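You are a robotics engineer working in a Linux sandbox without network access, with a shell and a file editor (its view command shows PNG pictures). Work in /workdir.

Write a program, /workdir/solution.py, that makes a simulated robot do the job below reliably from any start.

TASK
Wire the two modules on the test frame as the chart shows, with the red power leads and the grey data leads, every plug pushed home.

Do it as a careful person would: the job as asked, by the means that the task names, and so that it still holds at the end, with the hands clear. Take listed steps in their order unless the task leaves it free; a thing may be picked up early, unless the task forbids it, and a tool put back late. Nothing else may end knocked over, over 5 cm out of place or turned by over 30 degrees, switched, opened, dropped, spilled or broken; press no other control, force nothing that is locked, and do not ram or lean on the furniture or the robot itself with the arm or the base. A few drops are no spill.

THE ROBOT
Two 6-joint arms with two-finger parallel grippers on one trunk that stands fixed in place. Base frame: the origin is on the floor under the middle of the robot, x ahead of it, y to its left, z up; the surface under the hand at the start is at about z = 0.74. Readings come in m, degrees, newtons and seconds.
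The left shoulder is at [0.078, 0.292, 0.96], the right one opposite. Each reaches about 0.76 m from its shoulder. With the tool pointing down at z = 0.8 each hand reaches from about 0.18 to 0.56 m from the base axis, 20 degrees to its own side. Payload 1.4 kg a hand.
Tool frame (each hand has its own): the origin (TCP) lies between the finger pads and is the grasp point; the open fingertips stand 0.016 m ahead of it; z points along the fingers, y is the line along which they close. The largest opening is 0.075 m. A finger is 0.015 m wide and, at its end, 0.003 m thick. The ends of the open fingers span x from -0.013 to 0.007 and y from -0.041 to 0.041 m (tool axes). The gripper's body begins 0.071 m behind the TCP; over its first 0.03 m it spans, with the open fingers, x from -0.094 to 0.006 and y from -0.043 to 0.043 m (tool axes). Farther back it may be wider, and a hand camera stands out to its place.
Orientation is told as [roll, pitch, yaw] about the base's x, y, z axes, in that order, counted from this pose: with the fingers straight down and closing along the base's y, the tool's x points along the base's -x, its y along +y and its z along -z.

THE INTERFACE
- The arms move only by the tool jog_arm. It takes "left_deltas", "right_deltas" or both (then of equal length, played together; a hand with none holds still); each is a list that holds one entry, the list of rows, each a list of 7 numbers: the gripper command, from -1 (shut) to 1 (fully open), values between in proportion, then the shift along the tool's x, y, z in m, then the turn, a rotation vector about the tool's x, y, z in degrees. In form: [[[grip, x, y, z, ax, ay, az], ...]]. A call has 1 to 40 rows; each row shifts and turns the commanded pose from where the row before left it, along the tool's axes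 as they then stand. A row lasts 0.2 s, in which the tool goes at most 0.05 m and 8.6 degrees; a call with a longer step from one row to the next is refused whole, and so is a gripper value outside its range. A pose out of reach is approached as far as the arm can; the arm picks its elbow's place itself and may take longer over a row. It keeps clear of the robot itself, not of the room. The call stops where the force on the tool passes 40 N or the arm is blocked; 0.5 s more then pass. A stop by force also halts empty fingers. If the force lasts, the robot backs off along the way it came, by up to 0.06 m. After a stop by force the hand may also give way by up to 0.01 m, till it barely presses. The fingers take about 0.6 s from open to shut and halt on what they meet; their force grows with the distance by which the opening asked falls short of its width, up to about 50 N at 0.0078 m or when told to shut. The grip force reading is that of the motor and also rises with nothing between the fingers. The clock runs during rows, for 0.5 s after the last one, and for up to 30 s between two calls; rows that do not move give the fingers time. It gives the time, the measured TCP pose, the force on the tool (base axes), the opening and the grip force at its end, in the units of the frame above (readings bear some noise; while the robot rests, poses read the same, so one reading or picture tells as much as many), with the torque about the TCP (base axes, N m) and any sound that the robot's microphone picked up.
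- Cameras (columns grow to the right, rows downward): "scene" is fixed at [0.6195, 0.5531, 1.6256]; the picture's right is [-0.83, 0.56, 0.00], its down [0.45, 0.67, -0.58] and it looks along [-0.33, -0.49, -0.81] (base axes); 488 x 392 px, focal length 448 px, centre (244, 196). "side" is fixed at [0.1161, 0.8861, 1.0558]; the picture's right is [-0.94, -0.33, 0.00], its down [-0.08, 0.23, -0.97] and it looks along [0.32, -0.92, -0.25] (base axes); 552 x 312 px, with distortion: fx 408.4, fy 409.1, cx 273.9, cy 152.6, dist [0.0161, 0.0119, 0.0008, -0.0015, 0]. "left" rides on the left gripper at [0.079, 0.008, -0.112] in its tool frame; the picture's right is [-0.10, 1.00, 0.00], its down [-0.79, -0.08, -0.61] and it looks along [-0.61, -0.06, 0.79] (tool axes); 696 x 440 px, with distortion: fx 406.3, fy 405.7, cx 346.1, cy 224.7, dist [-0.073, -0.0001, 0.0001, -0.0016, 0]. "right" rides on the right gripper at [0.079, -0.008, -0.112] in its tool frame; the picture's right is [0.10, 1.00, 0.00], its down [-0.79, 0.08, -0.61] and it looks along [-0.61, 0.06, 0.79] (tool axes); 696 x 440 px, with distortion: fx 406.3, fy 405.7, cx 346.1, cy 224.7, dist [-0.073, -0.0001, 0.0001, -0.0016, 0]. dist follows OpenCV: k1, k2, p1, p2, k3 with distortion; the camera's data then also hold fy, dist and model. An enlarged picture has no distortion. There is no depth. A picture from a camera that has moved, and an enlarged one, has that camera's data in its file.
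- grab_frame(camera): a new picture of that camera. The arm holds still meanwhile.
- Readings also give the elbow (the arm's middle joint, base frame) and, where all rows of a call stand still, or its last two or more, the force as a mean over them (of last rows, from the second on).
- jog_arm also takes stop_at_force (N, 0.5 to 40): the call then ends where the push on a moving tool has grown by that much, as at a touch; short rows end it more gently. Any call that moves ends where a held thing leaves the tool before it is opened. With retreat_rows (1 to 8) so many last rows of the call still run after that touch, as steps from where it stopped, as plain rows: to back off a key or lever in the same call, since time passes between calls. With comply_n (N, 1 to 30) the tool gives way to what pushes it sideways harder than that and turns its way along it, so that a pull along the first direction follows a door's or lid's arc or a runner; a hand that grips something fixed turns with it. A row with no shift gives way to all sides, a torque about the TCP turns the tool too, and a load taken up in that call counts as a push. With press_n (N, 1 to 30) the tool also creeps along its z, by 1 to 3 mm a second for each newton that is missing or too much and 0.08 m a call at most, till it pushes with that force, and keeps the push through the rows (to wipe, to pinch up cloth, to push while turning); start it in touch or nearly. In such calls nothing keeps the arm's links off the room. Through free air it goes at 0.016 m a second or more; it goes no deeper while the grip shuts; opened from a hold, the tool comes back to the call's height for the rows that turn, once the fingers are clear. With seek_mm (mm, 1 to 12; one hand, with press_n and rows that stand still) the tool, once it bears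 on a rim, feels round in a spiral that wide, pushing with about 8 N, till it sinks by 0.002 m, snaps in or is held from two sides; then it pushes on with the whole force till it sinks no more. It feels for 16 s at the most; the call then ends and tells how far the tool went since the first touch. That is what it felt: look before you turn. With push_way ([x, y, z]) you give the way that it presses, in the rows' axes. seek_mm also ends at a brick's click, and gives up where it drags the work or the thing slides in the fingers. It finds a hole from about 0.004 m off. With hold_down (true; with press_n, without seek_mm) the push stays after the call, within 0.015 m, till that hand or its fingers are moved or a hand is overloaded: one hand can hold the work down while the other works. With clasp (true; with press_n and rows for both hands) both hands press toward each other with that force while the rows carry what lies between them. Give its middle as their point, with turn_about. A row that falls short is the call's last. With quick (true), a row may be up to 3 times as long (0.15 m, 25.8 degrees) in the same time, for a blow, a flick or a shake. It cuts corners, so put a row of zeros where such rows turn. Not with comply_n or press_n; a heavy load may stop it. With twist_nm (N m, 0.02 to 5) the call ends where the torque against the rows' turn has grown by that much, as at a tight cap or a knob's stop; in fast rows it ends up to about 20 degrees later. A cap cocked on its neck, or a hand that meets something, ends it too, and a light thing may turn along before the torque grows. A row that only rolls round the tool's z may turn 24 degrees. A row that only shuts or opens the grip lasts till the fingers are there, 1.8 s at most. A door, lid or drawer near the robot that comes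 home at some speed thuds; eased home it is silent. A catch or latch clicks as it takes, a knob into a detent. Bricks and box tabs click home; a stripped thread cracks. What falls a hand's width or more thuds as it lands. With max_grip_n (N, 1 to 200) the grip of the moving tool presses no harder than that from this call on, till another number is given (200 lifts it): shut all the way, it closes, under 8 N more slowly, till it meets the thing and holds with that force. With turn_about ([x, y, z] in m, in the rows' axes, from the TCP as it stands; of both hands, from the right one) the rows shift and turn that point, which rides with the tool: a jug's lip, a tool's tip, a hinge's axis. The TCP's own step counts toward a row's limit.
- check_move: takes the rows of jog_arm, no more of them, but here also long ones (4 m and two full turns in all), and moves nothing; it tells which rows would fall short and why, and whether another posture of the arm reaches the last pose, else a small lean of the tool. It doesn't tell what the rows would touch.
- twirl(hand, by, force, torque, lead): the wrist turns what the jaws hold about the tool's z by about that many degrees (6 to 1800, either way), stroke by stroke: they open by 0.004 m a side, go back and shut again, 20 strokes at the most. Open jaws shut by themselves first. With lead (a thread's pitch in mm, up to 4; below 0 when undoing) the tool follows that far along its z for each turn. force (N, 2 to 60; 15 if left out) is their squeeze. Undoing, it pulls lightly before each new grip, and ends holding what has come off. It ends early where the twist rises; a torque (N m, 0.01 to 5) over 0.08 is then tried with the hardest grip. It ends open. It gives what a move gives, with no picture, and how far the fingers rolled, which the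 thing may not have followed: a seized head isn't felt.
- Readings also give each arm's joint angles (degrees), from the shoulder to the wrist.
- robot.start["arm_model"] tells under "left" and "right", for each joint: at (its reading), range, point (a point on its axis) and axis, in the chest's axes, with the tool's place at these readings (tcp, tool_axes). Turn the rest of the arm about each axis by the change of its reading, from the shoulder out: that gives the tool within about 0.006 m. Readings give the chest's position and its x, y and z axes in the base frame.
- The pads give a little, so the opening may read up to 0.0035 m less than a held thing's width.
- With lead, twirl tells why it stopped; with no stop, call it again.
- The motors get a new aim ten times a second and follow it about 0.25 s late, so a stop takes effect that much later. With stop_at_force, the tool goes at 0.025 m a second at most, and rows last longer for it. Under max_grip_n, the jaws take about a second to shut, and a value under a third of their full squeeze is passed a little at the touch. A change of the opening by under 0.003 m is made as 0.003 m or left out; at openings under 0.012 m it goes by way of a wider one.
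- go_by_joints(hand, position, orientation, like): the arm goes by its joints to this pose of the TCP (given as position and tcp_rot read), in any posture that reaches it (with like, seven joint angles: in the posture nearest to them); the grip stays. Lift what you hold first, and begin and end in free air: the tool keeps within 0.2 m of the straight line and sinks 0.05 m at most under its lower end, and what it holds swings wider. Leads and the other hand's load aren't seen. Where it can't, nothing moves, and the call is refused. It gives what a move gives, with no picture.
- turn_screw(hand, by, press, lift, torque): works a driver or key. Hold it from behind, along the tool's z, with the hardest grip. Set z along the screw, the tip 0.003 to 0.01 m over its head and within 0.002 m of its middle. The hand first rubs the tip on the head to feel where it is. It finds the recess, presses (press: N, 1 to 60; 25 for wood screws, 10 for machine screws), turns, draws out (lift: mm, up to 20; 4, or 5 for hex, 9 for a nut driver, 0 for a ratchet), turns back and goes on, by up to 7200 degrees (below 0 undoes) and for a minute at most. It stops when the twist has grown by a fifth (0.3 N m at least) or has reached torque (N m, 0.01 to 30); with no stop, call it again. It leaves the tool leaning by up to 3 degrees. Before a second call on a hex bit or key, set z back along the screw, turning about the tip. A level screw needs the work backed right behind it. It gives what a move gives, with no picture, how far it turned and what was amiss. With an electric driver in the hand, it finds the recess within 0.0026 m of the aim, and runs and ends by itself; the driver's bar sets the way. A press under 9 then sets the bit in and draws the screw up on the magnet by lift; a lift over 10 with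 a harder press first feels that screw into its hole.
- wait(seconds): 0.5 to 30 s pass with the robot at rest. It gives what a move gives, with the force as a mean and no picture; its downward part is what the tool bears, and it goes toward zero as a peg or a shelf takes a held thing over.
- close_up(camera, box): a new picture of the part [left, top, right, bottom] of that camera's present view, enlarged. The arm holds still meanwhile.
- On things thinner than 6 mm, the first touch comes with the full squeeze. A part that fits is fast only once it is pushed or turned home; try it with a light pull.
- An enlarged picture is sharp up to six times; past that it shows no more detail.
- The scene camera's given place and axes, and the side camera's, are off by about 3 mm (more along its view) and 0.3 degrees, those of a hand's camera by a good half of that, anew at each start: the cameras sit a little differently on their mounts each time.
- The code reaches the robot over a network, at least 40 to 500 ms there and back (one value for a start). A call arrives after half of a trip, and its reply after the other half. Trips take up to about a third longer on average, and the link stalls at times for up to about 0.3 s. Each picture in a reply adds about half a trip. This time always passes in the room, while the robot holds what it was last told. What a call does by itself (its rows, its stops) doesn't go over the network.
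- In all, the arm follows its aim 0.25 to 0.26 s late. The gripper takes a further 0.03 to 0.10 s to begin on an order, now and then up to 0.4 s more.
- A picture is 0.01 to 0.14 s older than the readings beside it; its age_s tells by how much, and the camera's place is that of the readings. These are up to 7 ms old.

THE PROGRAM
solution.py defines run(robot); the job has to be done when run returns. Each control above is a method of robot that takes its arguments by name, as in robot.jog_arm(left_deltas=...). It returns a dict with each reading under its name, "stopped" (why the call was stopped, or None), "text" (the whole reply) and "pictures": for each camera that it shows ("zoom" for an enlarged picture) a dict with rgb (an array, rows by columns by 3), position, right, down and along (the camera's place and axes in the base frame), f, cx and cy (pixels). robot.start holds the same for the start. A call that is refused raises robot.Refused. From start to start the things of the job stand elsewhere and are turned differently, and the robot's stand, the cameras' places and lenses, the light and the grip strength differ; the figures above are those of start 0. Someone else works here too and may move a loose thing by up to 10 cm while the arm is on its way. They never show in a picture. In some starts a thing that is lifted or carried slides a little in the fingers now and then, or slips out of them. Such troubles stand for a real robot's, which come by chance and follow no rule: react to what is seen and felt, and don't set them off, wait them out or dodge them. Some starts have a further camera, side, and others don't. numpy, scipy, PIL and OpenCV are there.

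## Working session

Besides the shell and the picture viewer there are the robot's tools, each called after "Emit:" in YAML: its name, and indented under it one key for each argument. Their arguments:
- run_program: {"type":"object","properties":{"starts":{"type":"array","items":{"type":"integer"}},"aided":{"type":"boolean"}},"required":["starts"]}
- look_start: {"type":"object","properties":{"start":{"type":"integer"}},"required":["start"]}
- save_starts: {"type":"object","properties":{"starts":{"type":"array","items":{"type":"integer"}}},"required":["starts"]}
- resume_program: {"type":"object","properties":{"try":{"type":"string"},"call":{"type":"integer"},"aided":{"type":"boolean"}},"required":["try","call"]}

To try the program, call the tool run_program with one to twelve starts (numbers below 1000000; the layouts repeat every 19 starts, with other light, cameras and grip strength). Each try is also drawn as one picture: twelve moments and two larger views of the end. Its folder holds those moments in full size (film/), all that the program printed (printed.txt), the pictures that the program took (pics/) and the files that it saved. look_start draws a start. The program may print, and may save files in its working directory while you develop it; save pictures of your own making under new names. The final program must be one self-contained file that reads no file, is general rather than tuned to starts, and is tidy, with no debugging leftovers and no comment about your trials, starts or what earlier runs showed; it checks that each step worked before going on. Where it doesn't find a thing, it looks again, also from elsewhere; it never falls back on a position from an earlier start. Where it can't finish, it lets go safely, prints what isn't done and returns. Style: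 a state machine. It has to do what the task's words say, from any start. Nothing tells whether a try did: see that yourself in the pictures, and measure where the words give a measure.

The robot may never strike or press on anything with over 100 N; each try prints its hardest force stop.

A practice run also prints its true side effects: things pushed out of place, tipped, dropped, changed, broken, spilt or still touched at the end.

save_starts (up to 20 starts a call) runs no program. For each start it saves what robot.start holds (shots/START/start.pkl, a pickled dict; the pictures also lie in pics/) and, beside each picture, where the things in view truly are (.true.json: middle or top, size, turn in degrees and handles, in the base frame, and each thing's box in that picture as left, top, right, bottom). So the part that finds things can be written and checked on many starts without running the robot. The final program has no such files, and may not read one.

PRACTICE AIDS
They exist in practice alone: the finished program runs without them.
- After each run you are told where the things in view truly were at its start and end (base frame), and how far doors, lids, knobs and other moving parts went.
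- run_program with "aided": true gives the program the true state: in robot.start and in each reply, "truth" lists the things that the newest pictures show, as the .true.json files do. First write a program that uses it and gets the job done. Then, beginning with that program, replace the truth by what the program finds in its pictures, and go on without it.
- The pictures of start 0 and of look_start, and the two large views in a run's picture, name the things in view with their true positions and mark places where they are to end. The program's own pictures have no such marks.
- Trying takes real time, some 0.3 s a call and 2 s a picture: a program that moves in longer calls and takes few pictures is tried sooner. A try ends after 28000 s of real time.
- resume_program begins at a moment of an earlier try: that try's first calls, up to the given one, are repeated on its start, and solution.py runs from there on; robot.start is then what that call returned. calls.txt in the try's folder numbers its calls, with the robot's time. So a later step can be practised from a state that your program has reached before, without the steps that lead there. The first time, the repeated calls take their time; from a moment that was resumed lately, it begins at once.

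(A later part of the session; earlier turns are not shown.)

Emit:
run_program:
  starts: [383663,431658,39556,353703,582027,164997,444051,903491,852819,561816,310751,360760]

```text
start 383663: the program ran to its end; ended at 1101 s after 648 calls; force stops 1, the hardest at 40 N; side effects: none; picture: runs/069_start383663/film.png
truly, at the start (base frame, m): red power lead middle [0.381, 0.318, 0.743]; power plug middle [0.298, 0.273, 0.746], turned -82.0 degrees; power plug middle [0.303, 0.231, 0.746], turned -82.0 degrees; red power lead middle [0.497, 0.245, 0.743]; power plug middle [0.397, 0.297, 0.746], turned -115.0 degrees; power plug middle [0.38, 0.259, 0.746], turned -115.0 degrees; grey data lead middle [0.398, -0.142, 0.744]; data plug middle [0.292, -0.103, 0.746], turned -60.0 degrees; data plug middle [0.313, -0.14, 0.746], turned -60.0 degrees; grey data lead middle [0.515, -0.253, 0.743]; data plug middle [0.4, -0.268, 0.746], turned -72.0 degrees; data plug middle [0.413, -0.308, 0.746], turned -72.0 degrees
truly, at the end (base frame, m): red power lead middle [0.491, 0.212, 0.823]; power plug middle [0.422, 0.163, 0.793], turned -90.0 degrees; power plug middle [0.522, 0.122, 0.789], turned -89.0 degrees; red power lead middle [0.517, 0.036, 0.8]; power plug middle [0.522, -0.042, 0.789], turned -89.0 degrees; power plug middle [0.422, 0.067, 0.793], turned -90.0 degrees; grey data lead middle [0.512, 0.024, 0.803]; data plug middle [0.522, 0.17, 0.789], turned -91.0 degrees; data plug middle [0.522, -0.09, 0.789], turned -91.0 degrees; grey data lead middle [0.525, -0.012, 0.822]; data plug middle [0.423, -0.081, 0.787], turned -90.0 degrees; data plug middle [0.522, 0.006, 0.789], turned -90.0 degrees; fuse middle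 [0.325, 0.595, 0.752], turned -87.0 degrees; relay middle [0.405, 0.545, 0.752], turned -89.0 degrees; fuse middle [0.325, 0.65, 0.752], turned -91.0 degrees; receiver card middle [0.405, 0.62, 0.749], turned -94.0 degrees
All leads are plugged in.

start 431658: the program ran to its end; ended at 1168 s after 753 calls; force stops 3, the hardest at 43 N; side effects: none; picture: runs/069_start431658/film.png
truly, at the start (base frame, m): red power lead middle [0.36, 0.154, 0.743]; power plug middle [0.262, 0.217, 0.746], turned -113.0 degrees; power plug middle [0.246, 0.178, 0.746], turned -113.0 degrees; red power lead middle [0.341, 0.09, 0.745]; power plug middle [0.24, 0.049, 0.746], turned -69.0 degrees; power plug middle [0.255, 0.01, 0.746], turned -69.0 degrees; grey data lead middle [0.383, -0.34, 0.743]; data plug middle [0.271, -0.31, 0.746], turned -95.0 degrees; data plug middle [0.268, -0.352, 0.746], turned -95.0 degrees; grey data lead middle [0.431, -0.473, 0.743]; data plug middle [0.317, -0.452, 0.746], turned -90.0 degrees; data plug middle [0.317, -0.494, 0.746], turned -90.0 degrees; wiring chart middle [0.695, 0.027, 0.873], turned -83.0 degrees; relay middle [0.355, 0.395, 0.752], turned -89.0 degrees
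truly, at the end (base frame, m): red power lead middle [0.455, 0.033, 0.879]; power plug middle [0.372, 0.013, 0.793], turned -90.0 degrees; power plug middle [0.472, -0.028, 0.789], turned -90.0 degrees; red power lead middle [0.471, -0.119, 0.8]; power plug middle [0.472, -0.192, 0.789], turned -88.0 degrees; power plug middle [0.372, -0.083, 0.793], turned -90.0 degrees; grey data lead middle [0.506, -0.109, 0.809]; data plug middle [0.472, -0.24, 0.789], turned -90.0 degrees; data plug middle [0.472, 0.02, 0.789], turned -91.0 degrees; grey data lead middle [0.456, -0.141, 0.816]; data plug middle [0.372, -0.231, 0.787], turned -89.0 degrees; data plug middle [0.472, -0.144, 0.789], turned -90.0 degrees; relay middle [0.355, 0.395, 0.752], turned -89.0 degrees; fuse middle [0.275, 0.445, 0.752], turned -87.0 degrees; fuse middle [0.275, 0.5, 0.752], turned -91.0 degrees; receiver card middle [0.355, 0.47, 0.749], turned -94.0 degrees
All leads are plugged in.

start 39556: the program ran to its end; ended at 1193 s after 805 calls; force stops 0; side effects: none; picture: runs/069_start39556/film.png
truly, at the start (base frame, m): red power lead middle [0.332, 0.441, 0.743]; power plug middle [0.217, 0.424, 0.746], turned -72.0 degrees; power plug middle [0.23, 0.385, 0.746], turned -72.0 degrees; red power lead middle [0.477, 0.259, 0.743]; power plug middle [0.378, 0.304, 0.746], turned -116.0 degrees; power plug middle [0.359, 0.266, 0.746], turned -116.0 degrees; grey data lead middle [0.435, -0.172, 0.743]; data plug middle [0.32, -0.188, 0.746], turned -71.0 degrees; data plug middle [0.333, -0.228, 0.746], turned -71.0 degrees; grey data lead middle [0.322, -0.321, 0.743]; data plug middle [0.233, -0.246, 0.746], turned -120.0 degrees; data plug middle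 [0.212, -0.283, 0.746], turned -120.0 degrees; wiring chart middle [0.671, 0.095, 0.873], turned -85.0 degrees; relay middle [0.305, 0.545, 0.752], turned -89.0 degrees
truly, at the end (base frame, m): red power lead middle [0.407, 0.187, 0.875]; power plug middle [0.322, 0.164, 0.793], turned -90.0 degrees; power plug middle [0.422, 0.122, 0.789], turned -90.0 degrees; red power lead middle [0.412, 0.032, 0.801]; power plug middle [0.422, -0.042, 0.789], turned -89.0 degrees; power plug middle [0.322, 0.067, 0.793], turned -91.0 degrees; grey data lead middle [0.462, 0.041, 0.809]; data plug middle [0.422, -0.09, 0.789], turned -89.0 degrees; data plug middle [0.422, 0.17, 0.789], turned -91.0 degrees; grey data lead middle [0.423, -0.013, 0.825]; data plug middle [0.323, -0.081, 0.787], turned -90.0 degrees; data plug middle [0.422, 0.006, 0.789], turned -89.0 degrees; relay middle [0.305, 0.545, 0.752], turned -89.0 degrees; hub board middle [0.385, 0.625, 0.75], turned -87.0 degrees
Setback: the plug in the hand can't be made out
All leads are plugged in.

start 353703: the program ran to its end; ended at 1246 s after 750 calls; force stops 0; side effects: none; picture: runs/069_start353703/film.png
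truly, at the start (base frame, m): red power lead middle [0.518, 0.297, 0.743]; power plug middle [0.414, 0.347, 0.746], turned -105.0 degrees; power plug middle [0.403, 0.307, 0.746], turned -105.0 degrees; red power lead middle [0.424, 0.128, 0.744]; power plug middle [0.318, 0.109, 0.746], turned -84.0 degrees; power plug middle [0.322, 0.067, 0.746], turned -84.0 degrees; grey data lead middle [0.439, -0.258, 0.743]; data plug middle [0.325, -0.228, 0.746], turned -89.0 degrees; data plug middle [0.326, -0.27, 0.746], turned -89.0 degrees; grey data lead middle [0.512, -0.433, 0.743]; data plug middle [0.397, -0.413, 0.746], turned -89.0 degrees; data plug middle [0.398, -0.455, 0.746], turned -89.0 degrees; relay middle [0.405, 0.445, 0.752], turned -89.0 degrees; fuse middle [0.325, 0.495, 0.752], turned -87.0 degrees
truly, at the end (base frame, m): red power lead middle [0.504, 0.08, 0.883]; power plug middle [0.423, 0.063, 0.793], turned -90.0 degrees; power plug middle [0.522, 0.022, 0.789], turned -90.0 degrees; red power lead middle [0.527, -0.049, 0.828]; power plug middle [0.522, -0.142, 0.789], turned -90.0 degrees; power plug middle [0.422, -0.033, 0.793], turned -90.0 degrees; grey data lead middle [0.556, -0.061, 0.819]; data plug middle [0.522, -0.189, 0.789], turned -89.0 degrees; data plug middle [0.522, 0.07, 0.789], turned -91.0 degrees; grey data lead middle [0.481, -0.083, 0.807]; data plug middle [0.422, -0.181, 0.787], turned -89.0 degrees; data plug middle [0.522, -0.094, 0.789], turned -91.0 degrees; fuse middle [0.325, 0.495, 0.752], turned -87.0 degrees; relay middle [0.405, 0.445, 0.752], turned -89.0 degrees; hub board middle [0.485, 0.525, 0.75], turned -87.0 degrees
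All leads are plugged in.

start 582027: the program ran to its end; ended at 1707 s after 1271 calls; force stops 3, the hardest at 49 N; side effects: none; picture: runs/069_start582027/film.png
truly, at the start (base frame, m): red power lead middle [0.411, 0.375, 0.743]; power plug middle [0.296, 0.388, 0.746], turned -86.0 degrees; power plug middle [0.299, 0.347, 0.746], turned -86.0 degrees; red power lead middle [0.39, 0.228, 0.743]; power plug middle [0.293, 0.25, 0.746], turned -116.0 degrees; power plug middle [0.274, 0.212, 0.746], turned -116.0 degrees; grey data lead middle [0.495, -0.203, 0.743]; data plug middle [0.387, -0.182, 0.746], turned -99.0 degrees; data plug middle [0.381, -0.223, 0.746], turned -99.0 degrees; grey data lead middle [0.336, -0.208, 0.744]; data plug middle [0.247, -0.153, 0.746], turned -64.0 degrees; data plug middle [0.266, -0.19, 0.746], turned -64.0 degrees; relay middle [0.355, 0.545, 0.752], turned -89.0 degrees
truly, at the end (base frame, m): red power lead middle [0.455, 0.186, 0.877]; power plug middle [0.372, 0.163, 0.793], turned -90.0 degrees; power plug middle [0.471, 0.123, 0.79], turned -90.0 degrees; red power lead middle [0.468, 0.061, 0.797]; power plug middle [0.372, 0.067, 0.793], turned -90.0 degrees; power plug middle [0.472, -0.042, 0.789], turned -89.0 degrees; grey data lead middle [0.52, 0.047, 0.798]; data plug middle [0.472, -0.09, 0.789], turned -90.0 degrees; data plug middle [0.472, 0.17, 0.789], turned -91.0 degrees; grey data lead middle [0.471, -0.058, 0.82]; data plug middle [0.373, -0.081, 0.787], turned -89.0 degrees; data plug middle [0.472, 0.006, 0.789], turned -89.0 degrees; relay middle [0.355, 0.545, 0.752], turned -89.0 degrees; hub board middle [0.435, 0.625, 0.75], turned -87.0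 degrees
Setback: the plug doesn't go in
Setback: the plug doesn't go in
Setback: the fingers hold too little of the plug
Setback: the fingers hold too little of the plug
Setback: the plug isn't where it was seen
All leads are plugged in.

start 164997: the program ran to its end; ended at 1279 s after 811 calls; force stops 0; side effects: none; picture: runs/069_start164997/film.png
truly, at the start (base frame, m): red power lead middle [0.401, 0.383, 0.744]; power plug middle [0.306, 0.449, 0.746], turned -116.0 degrees; power plug middle [0.288, 0.411, 0.746], turned -113.0 degrees; red power lead middle [0.427, 0.318, 0.744]; power plug middle [0.315, 0.286, 0.746], turned -66.0 degrees; power plug middle [0.334, 0.25, 0.746], turned -62.0 degrees; grey data lead middle [0.308, -0.136, 0.745]; data plug middle [0.212, -0.069, 0.746], turned -95.0 degrees; data plug middle [0.208, -0.111, 0.746], turned -95.0 degrees; grey data lead middle [0.311, -0.211, 0.743]; data plug middle [0.192, -0.219, 0.746], turned -55.0 degrees; data plug middle [0.215, -0.254, 0.746], turned -55.0 degrees; wiring chart middle [0.66, 0.105, 0.873], turned -79.0 degrees; relay middle [0.305, 0.545, 0.752], turned -89.0 degrees
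truly, at the end (base frame, m): red power lead middle [0.39, 0.18, 0.884]; power plug middle [0.322, 0.163, 0.793], turned 91.0 degrees; power plug middle [0.422, 0.122, 0.789], turned 90.0 degrees; red power lead middle [0.422, 0.033, 0.797]; power plug middle [0.423, -0.043, 0.79], turned -90.0 degrees; power plug middle [0.322, 0.067, 0.793], turned -91.0 degrees; grey data lead middle [0.405, 0.021, 0.792]; data plug middle [0.423, -0.09, 0.789], turned -91.0 degrees; data plug middle [0.422, 0.17, 0.789], turned -91.0 degrees; grey data lead middle [0.425, -0.063, 0.803]; data plug middle [0.322, -0.081, 0.787], turned -89.0 degrees; data plug middle [0.422, 0.006, 0.789], turned -90.0 degrees; relay middle [0.305, 0.545, 0.752], turned -89.0 degrees; fuse middle [0.225, 0.595, 0.752], turned -87.0 degrees; receiver card middle [0.305, 0.62, 0.749], turned -94.0 degrees; hub board middle [0.385, 0.625, 0.75], turned -87.0 degrees
Setback: the plug can't be turned in the hand
Setback: the plug isn't held by its faces
All leads are plugged in.

start 444051: the program ran to its end; ended at 876 s after 618 calls; force stops 0; side effects: none; picture: runs/069_start444051/film.png
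truly, at the start (base frame, m): red power lead middle [0.472, 0.27, 0.743]; power plug middle [0.37, 0.324, 0.746], turned -108.0 degrees; power plug middle [0.357, 0.284, 0.746], turned -108.0 degrees; red power lead middle [0.532, 0.179, 0.743]; power plug middle [0.43, 0.224, 0.746], turned -100.0 degrees; power plug middle [0.423, 0.183, 0.746], turned -100.0 degrees; grey data lead middle [0.357, -0.25, 0.743]; data plug middle [0.238, -0.247, 0.746], turned -65.0 degrees; data plug middle [0.256, -0.285, 0.746], turned -65.0 degrees; grey data lead middle [0.546, -0.347, 0.743]; data plug middle [0.435, -0.383, 0.746], turned -62.0 degrees; data plug middle [0.456, -0.42, 0.746], turned -62.0 degrees; relay middle [0.355, 0.445, 0.752], turned -89.0 degrees; wiring chart middle [0.701, -0.007, 0.873], turned -90.0 degrees; fuse middle [0.275, 0.495, 0.752], turned -87.0 degrees
truly, at the end (base frame, m): red power lead middle [0.455, 0.079, 0.884]; power plug middle [0.373, 0.063, 0.795], turned -90.0 degrees; power plug middle [0.472, 0.022, 0.789], turned -90.0 degrees; red power lead middle [0.478, -0.076, 0.814]; power plug middle [0.472, -0.142, 0.789], turned -89.0 degrees; power plug middle [0.372, -0.033, 0.793], turned -89.0 degrees; grey data lead middle [0.474, -0.177, 0.833]; data plug middle [0.372, -0.181, 0.787], turned -89.0 degrees; data plug middle [0.473, -0.094, 0.789], turned -90.0 degrees; grey data lead middle [0.509, -0.061, 0.814]; data plug middle [0.472, -0.19, 0.789], turned -90.0 degrees; data plug middle [0.472, 0.07, 0.789], turned -91.0 degrees; relay middle [0.355, 0.445, 0.752], turned -89.0 degrees; fuse middle [0.275, 0.495, 0.752], turned -87.0 degrees; fuse middle [0.275, 0.55, 0.752], turned -91.0 degrees; hub board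 middle [0.435, 0.525, 0.75], turned -87.0 degrees
All leads are plugged in.

start 903491: the program ran to its end; ended at 758 s after 544 calls; force stops 0; side effects: none; picture: runs/069_start903491/film.png
truly, at the start (base frame, m): red power lead middle [0.33, 0.305, 0.743]; power plug middle [0.219, 0.343, 0.746], turned -102.0 degrees; power plug middle [0.215, 0.301, 0.746], turned -97.0 degrees; red power lead middle [0.293, 0.18, 0.743]; power plug middle [0.18, 0.186, 0.746], turned -84.0 degrees; power plug middle [0.18, 0.141, 0.746], turned -74.0 degrees; grey data lead middle [0.453, -0.263, 0.743]; data plug middle [0.338, -0.245, 0.746], turned -88.0 degrees; data plug middle [0.339, -0.287, 0.746], turned -88.0 degrees; grey data lead middle [0.48, -0.396, 0.743]; data plug middle [0.364, -0.398, 0.746], turned -79.0 degrees; data plug middle [0.373, -0.439, 0.746], turned -79.0 degrees; relay middle [0.305, 0.495, 0.752], turned -89.0 degrees; wiring chart middle [0.692, -0.092, 0.873], turned -98.0 degrees
truly, at the end (base frame, m): red power lead middle [0.404, 0.131, 0.882]; power plug middle [0.322, 0.113, 0.793], turned -90.0 degrees; power plug middle [0.422, 0.072, 0.789], turned -89.0 degrees; red power lead middle [0.42, -0.012, 0.808]; power plug middle [0.422, -0.092, 0.789], turned -88.0 degrees; power plug middle [0.322, 0.017, 0.793], turned -90.0 degrees; grey data lead middle [0.458, -0.011, 0.813]; data plug middle [0.422, -0.14, 0.789], turned -89.0 degrees; data plug middle [0.422, 0.12, 0.789], turned -91.0 degrees; grey data lead middle [0.422, -0.07, 0.837]; data plug middle [0.322, -0.131, 0.787], turned -89.0 degrees; data plug middle [0.422, -0.044, 0.789], turned -91.0 degrees; relay middle [0.305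, 0.495, 0.752], turned -89.0 degrees; fuse middle [0.225, 0.545, 0.752], turned -87.0 degrees; receiver card middle [0.305, 0.57, 0.749], turned -94.0 degrees; fuse middle [0.225, 0.6, 0.752], turned -91.0 degrees
All leads are plugged in.

start 852819: the program ran to its end; ended at 1113 s after 682 calls; force stops 0; side effects: none; picture: runs/069_start852819/film.png
truly, at the start (base frame, m): red power lead middle [0.52, 0.306, 0.743]; power plug middle [0.416, 0.358, 0.746], turned -106.0 degrees; power plug middle [0.404, 0.318, 0.746], turned -106.0 degrees; red power lead middle [0.586, 0.239, 0.743]; power plug middle [0.47, 0.25, 0.746], turned -85.0 degrees; power plug middle [0.474, 0.208, 0.746], turned -85.0 degrees; grey data lead middle [0.382, -0.2, 0.745]; data plug middle [0.297, -0.143, 0.746], turned -60.0 degrees; data plug middle [0.319, -0.179, 0.746], turned -60.0 degrees; grey data lead middle [0.514, -0.418, 0.743]; data plug middle [0.426, -0.342, 0.746], turned -121.0 degrees; data plug middle [0.405, -0.378, 0.746], turned -121.0 degrees
truly, at the end (base frame, m): red power lead middle [0.5, 0.124, 0.888]; power plug middle [0.422, 0.113, 0.793], turned -89.0 degrees; power plug middle [0.522, 0.072, 0.789], turned -90.0 degrees; red power lead middle [0.525, -0.019, 0.812]; power plug middle [0.522, -0.092, 0.789], turned -88.0 degrees; power plug middle [0.422, 0.017, 0.793], turned -91.0 degrees; grey data lead middle [0.509, -0.028, 0.804]; data plug middle [0.522, 0.12, 0.789], turned -91.0 degrees; data plug middle [0.522, -0.139, 0.789], turned -91.0 degrees; grey data lead middle [0.491, -0.034, 0.825]; data plug middle [0.422, -0.131, 0.787], turned -90.0 degrees; data plug middle [0.522, -0.044,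 0.789], turned -90.0 degrees
All leads are plugged in.

start 561816: the program ran to its end; ended at 855 s after 576 calls; force stops 0; side effects: none; picture: runs/069_start561816/film.png
truly, at the start (base frame, m): red power lead middle [0.446, 0.267, 0.743]; power plug middle [0.36, 0.345, 0.746], turned -122.0 degrees; power plug middle [0.338, 0.31, 0.746], turned -122.0 degrees; red power lead middle [0.323, 0.195, 0.743]; power plug middle [0.209, 0.216, 0.746], turned -90.0 degrees; power plug middle [0.209, 0.175, 0.746], turned -90.0 degrees; grey data lead middle [0.325, -0.25, 0.743]; data plug middle [0.215, -0.214, 0.746], turned -98.0 degrees; data plug middle [0.209, -0.256, 0.746], turned -98.0 degrees; grey data lead middle [0.311, -0.401, 0.743]; data plug middle [0.211, -0.343, 0.746], turned -109.0 degrees
truly, at the end (base frame, m): red power lead middle [0.407, 0.134, 0.878]; power plug middle [0.322, 0.113, 0.793], turned -91.0 degrees; power plug middle [0.422, 0.072, 0.789], turned -89.0 degrees; red power lead middle [0.421, -0.011, 0.808]; power plug middle [0.422, -0.092, 0.789], turned -89.0 degrees; power plug middle [0.322, 0.017, 0.793], turned -90.0 degrees; grey data lead middle [0.457, -0.01, 0.813]; data plug middle [0.422, -0.14, 0.789], turned -89.0 degrees; data plug middle [0.422, 0.12, 0.789], turned -91.0 degrees; grey data lead middle [0.425, -0.069, 0.831]; data plug middle [0.322, -0.131, 0.787], turned -89.0 degrees; data plug middle [0.422, -0.044, 0.79], turned -90.0 degrees; relay middle [0.305, 0.495, 0.752], turned -89.0 degrees; fuse middle [0.225, 0.545, 0.752], turned -87.0 degrees; receiver card middle [0.305, 0.57, 0.749], turned -94.0 degrees; hub board middle [0.385, 0.575, 0.75],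 turned -87.0 degrees
All leads are plugged in.

start 310751: the program ran to its end; ended at 1218 s after 745 calls; force stops 0; side effects: none; picture: runs/069_start310751/film.png
truly, at the start (base frame, m): red power lead middle [0.566, 0.333, 0.743]; power plug middle [0.453, 0.308, 0.746], turned -67.0 degrees; power plug middle [0.469, 0.27, 0.746], turned -67.0 degrees; red power lead middle [0.419, 0.172, 0.743]; power plug middle [0.304, 0.185, 0.746], turned -86.0 degrees; power plug middle [0.307, 0.143, 0.746], turned -86.0 degrees; grey data lead middle [0.603, -0.3, 0.743]; data plug middle [0.493, -0.262, 0.746], turned -99.0 degrees; data plug middle [0.487, -0.304, 0.746], turned -99.0 degrees; grey data lead middle [0.54, -0.37, 0.743]; data plug middle [0.424, -0.37, 0.746], turned -80.0 degrees; data plug middle [0.431, -0.411, 0.746], turned -80.0 degrees; relay middle [0.405, 0.445, 0.752], turned -89.0 degrees
truly, at the end (base frame, m): red power lead middle [0.504, 0.078, 0.884]; power plug middle [0.422, 0.063, 0.793], turned -90.0 degrees; power plug middle [0.522, 0.022, 0.789], turned -90.0 degrees; red power lead middle [0.526, -0.059, 0.808]; power plug middle [0.522, -0.142, 0.789], turned -89.0 degrees; power plug middle [0.422, -0.033, 0.793], turned -91.0 degrees; grey data lead middle [0.558, -0.059, 0.815]; data plug middle [0.523, -0.19, 0.789], turned -89.0 degrees; data plug middle [0.522, 0.07, 0.789], turned -91.0 degrees; grey data lead middle [0.501, -0.09, 0.81]; data plug middle [0.422, -0.181, 0.787], turned -89.0 degrees; data plug middle [0.522, -0.094, 0.789], turned -90.0 degrees; fuse middle [0.325, 0.495, 0.752], turned -87.0 degrees; relay middle [0.405, 0.445, 0.752], turned -89.0 degrees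; fuse middle [0.325, 0.55, 0.752], turned -91.0 degrees; receiver card middle [0.405, 0.52, 0.749], turned -94.0 degrees
Setback: the plug isn't where it was seen
Setback: the plug isn't held by its faces
All leads are plugged in.

start 360760: the program ran to its end; ended at 832 s after 605 calls; force stops 0; side effects: none; picture: runs/069_start360760/film.png
truly, at the start (base frame, m): red power lead middle [0.422, 0.229, 0.743]; power plug middle [0.321, 0.285, 0.746], turned -109.0 degrees; power plug middle [0.307, 0.246, 0.746], turned -109.0 degrees; red power lead middle [0.345, 0.158, 0.743]; power plug middle [0.229, 0.152, 0.746], turned -77.0 degrees; power plug middle [0.239, 0.111, 0.746], turned -77.0 degrees; grey data lead middle [0.392, -0.334, 0.743]; data plug middle [0.277, -0.325, 0.746], turned -84.0 degrees; data plug middle [0.281, -0.366, 0.746], turned -84.0 degrees; grey data lead middle [0.299, -0.431, 0.743]; data plug middle [0.196, -0.377, 0.746], turned -107.0 degrees; data plug middle [0.184, -0.417, 0.746], turned -107.0 degrees; relay middle [0.305, 0.395, 0.752], turned -89.0 degrees; wiring chart middle [0.665, -0.112, 0.873], turned -87.0 degrees
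truly, at the end (base frame, m): red power lead middle [0.403, 0.028, 0.885]; power plug middle [0.323, 0.013, 0.793], turned -90.0 degrees; power plug middle [0.422, -0.028, 0.789], turned -90.0 degrees; red power lead middle [0.424, -0.118, 0.811]; power plug middle [0.422, -0.192, 0.789], turned -88.0 degrees; power plug middle [0.322, -0.083, 0.793], turned -90.0 degrees; grey data lead middle [0.457, -0.111, 0.822]; data plug middle [0.422, -0.24, 0.789], turned -89.0 degrees; data plug middle [0.422, 0.02, 0.789], turned -91.0 degrees; grey data lead middle [0.408, -0.149, 0.811]; data plug middle [0.322, -0.231, 0.787], turned -89.0 degrees; data plug middle [0.422, -0.144, 0.789], turned -90.0 degrees; relay middle [0.305, 0.395, 0.752], turned -89.0 degrees; fuse middle [0.225, 0.445, 0.752], turned -87.0 degrees; receiver card middle [0.305, 0.47, 0.749], turned -94.0 degrees; fuse middle [0.225, 0.5, 0.752], turned -91.0 degrees
All leads are plugged in.
```

```bash
cd /workdir && cat w/ends.py && ls runs/069_start444051 && ls runs/069_start444051/pics | tail -30 && tail -40 runs/069_start444051/calls.txt
```

```text
# ends.py run start... : crops of the last tight close-ups (verify) into w/a.png
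import glob,json,re,sys
from PIL import Image, ImageDraw
run=sys.argv[1]; rows=[]
for s in sys.argv[2:]:
    fs=sorted(glob.glob(f'/workdir/runs/{run}_start{s}/pics/*.png'),key=lambda f:int(re.search(r'(\d+)_',f.split('/')[-1]).group(1)))
    num=lambda f:int(f.split('/')[-1].split('_')[0])
    out=[]; k=len(fs)-1
    while num(fs[k])-num(fs[k-1])==1 and json.load(open(fs[k][:-4]+'.json'))['f']>1400 and json.load(open(fs[k-1][:-4]+'.json'))['f']<1000:
        out.append(fs[k]); k-=2
    rows.append((s,out[::-1]))
W=160; n=max(len(o) for _,o in rows); n=min(n,10)
im=Image.new('RGB',(W*n,W*len(rows)))
for r,(s,o) in enumerate(rows):
    for c,f in enumerate(o[-n:]):
        i=Image.open(f); w,h=i.size
        im.paste(i.crop((w//2-130,h//2-130,w//2+130,h//2+130)).resize((W,W),Image.LANCZOS),(c*W,r*W))
        ImageDraw.Draw(im).text((c*W+2,r*W+2),f.split('/')[-1][:3]+(' '+s if c==0 else ''),fill=(255,255,0))
im.save('/workdir/w/a.png')
print([(s,len(o)) for s,o in rows])
calls.txt
film
film.png
pics
printed.txt
solution.py
648_zoom.json
648_zoom.png
650_zoom.json
650_zoom.png
651_zoom.json
651_zoom.png
654_zoom.json
654_zoom.png
655_zoom.json
655_zoom.png
657_zoom.json
657_zoom.png
658_zoom.json
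658_zoom.png
660_zoom.json
660_zoom.png
661_zoom.json
661_zoom.png
663_zoom.json
663_zoom.png
664_zoom.json
664_zoom.png
666_zoom.json
666_zoom.png
667_zoom.json
667_zoom.png
669_zoom.json
669_zoom.png
670_zoom.json
670_zoom.png
579 833.4 s jog_arm
580 839.0 s jog_arm
581 841.3 s jog_arm
582 841.4 s close_up
583 841.8 s close_up
584 843.5 s jog_arm
585 843.6 s close_up
586 844.0 s close_up
587 846.0 s jog_arm
588 846.0 s close_up
589 846.4 s close_up
590 848.6 s jog_arm
591 848.7 s close_up
592 849.0 s close_up
593 850.9 s jog_arm
594 851.0 s close_up
595 851.3 s close_up
596 852.9 s jog_arm
597 853.0 s close_up
598 853.4 s close_up
599 857.2 s jog_arm
600 860.4 s jog_arm
601 860.5 s close_up
602 860.9 s close_up
603 863.1 s jog_arm
604 863.2 s close_up
605 863.6 s close_up
606 865.6 s jog_arm
607 865.7 s close_up
608 866.0 s close_up
609 868.3 s jog_arm
610 868.4 s close_up
611 868.8 s close_up
612 870.7 s jog_arm
613 870.8 s close_up
614 871.1 s close_up
615 872.8 s jog_arm
616 872.8 s close_up
617 873.2 s close_up
618 876.4 s jog_arm
```

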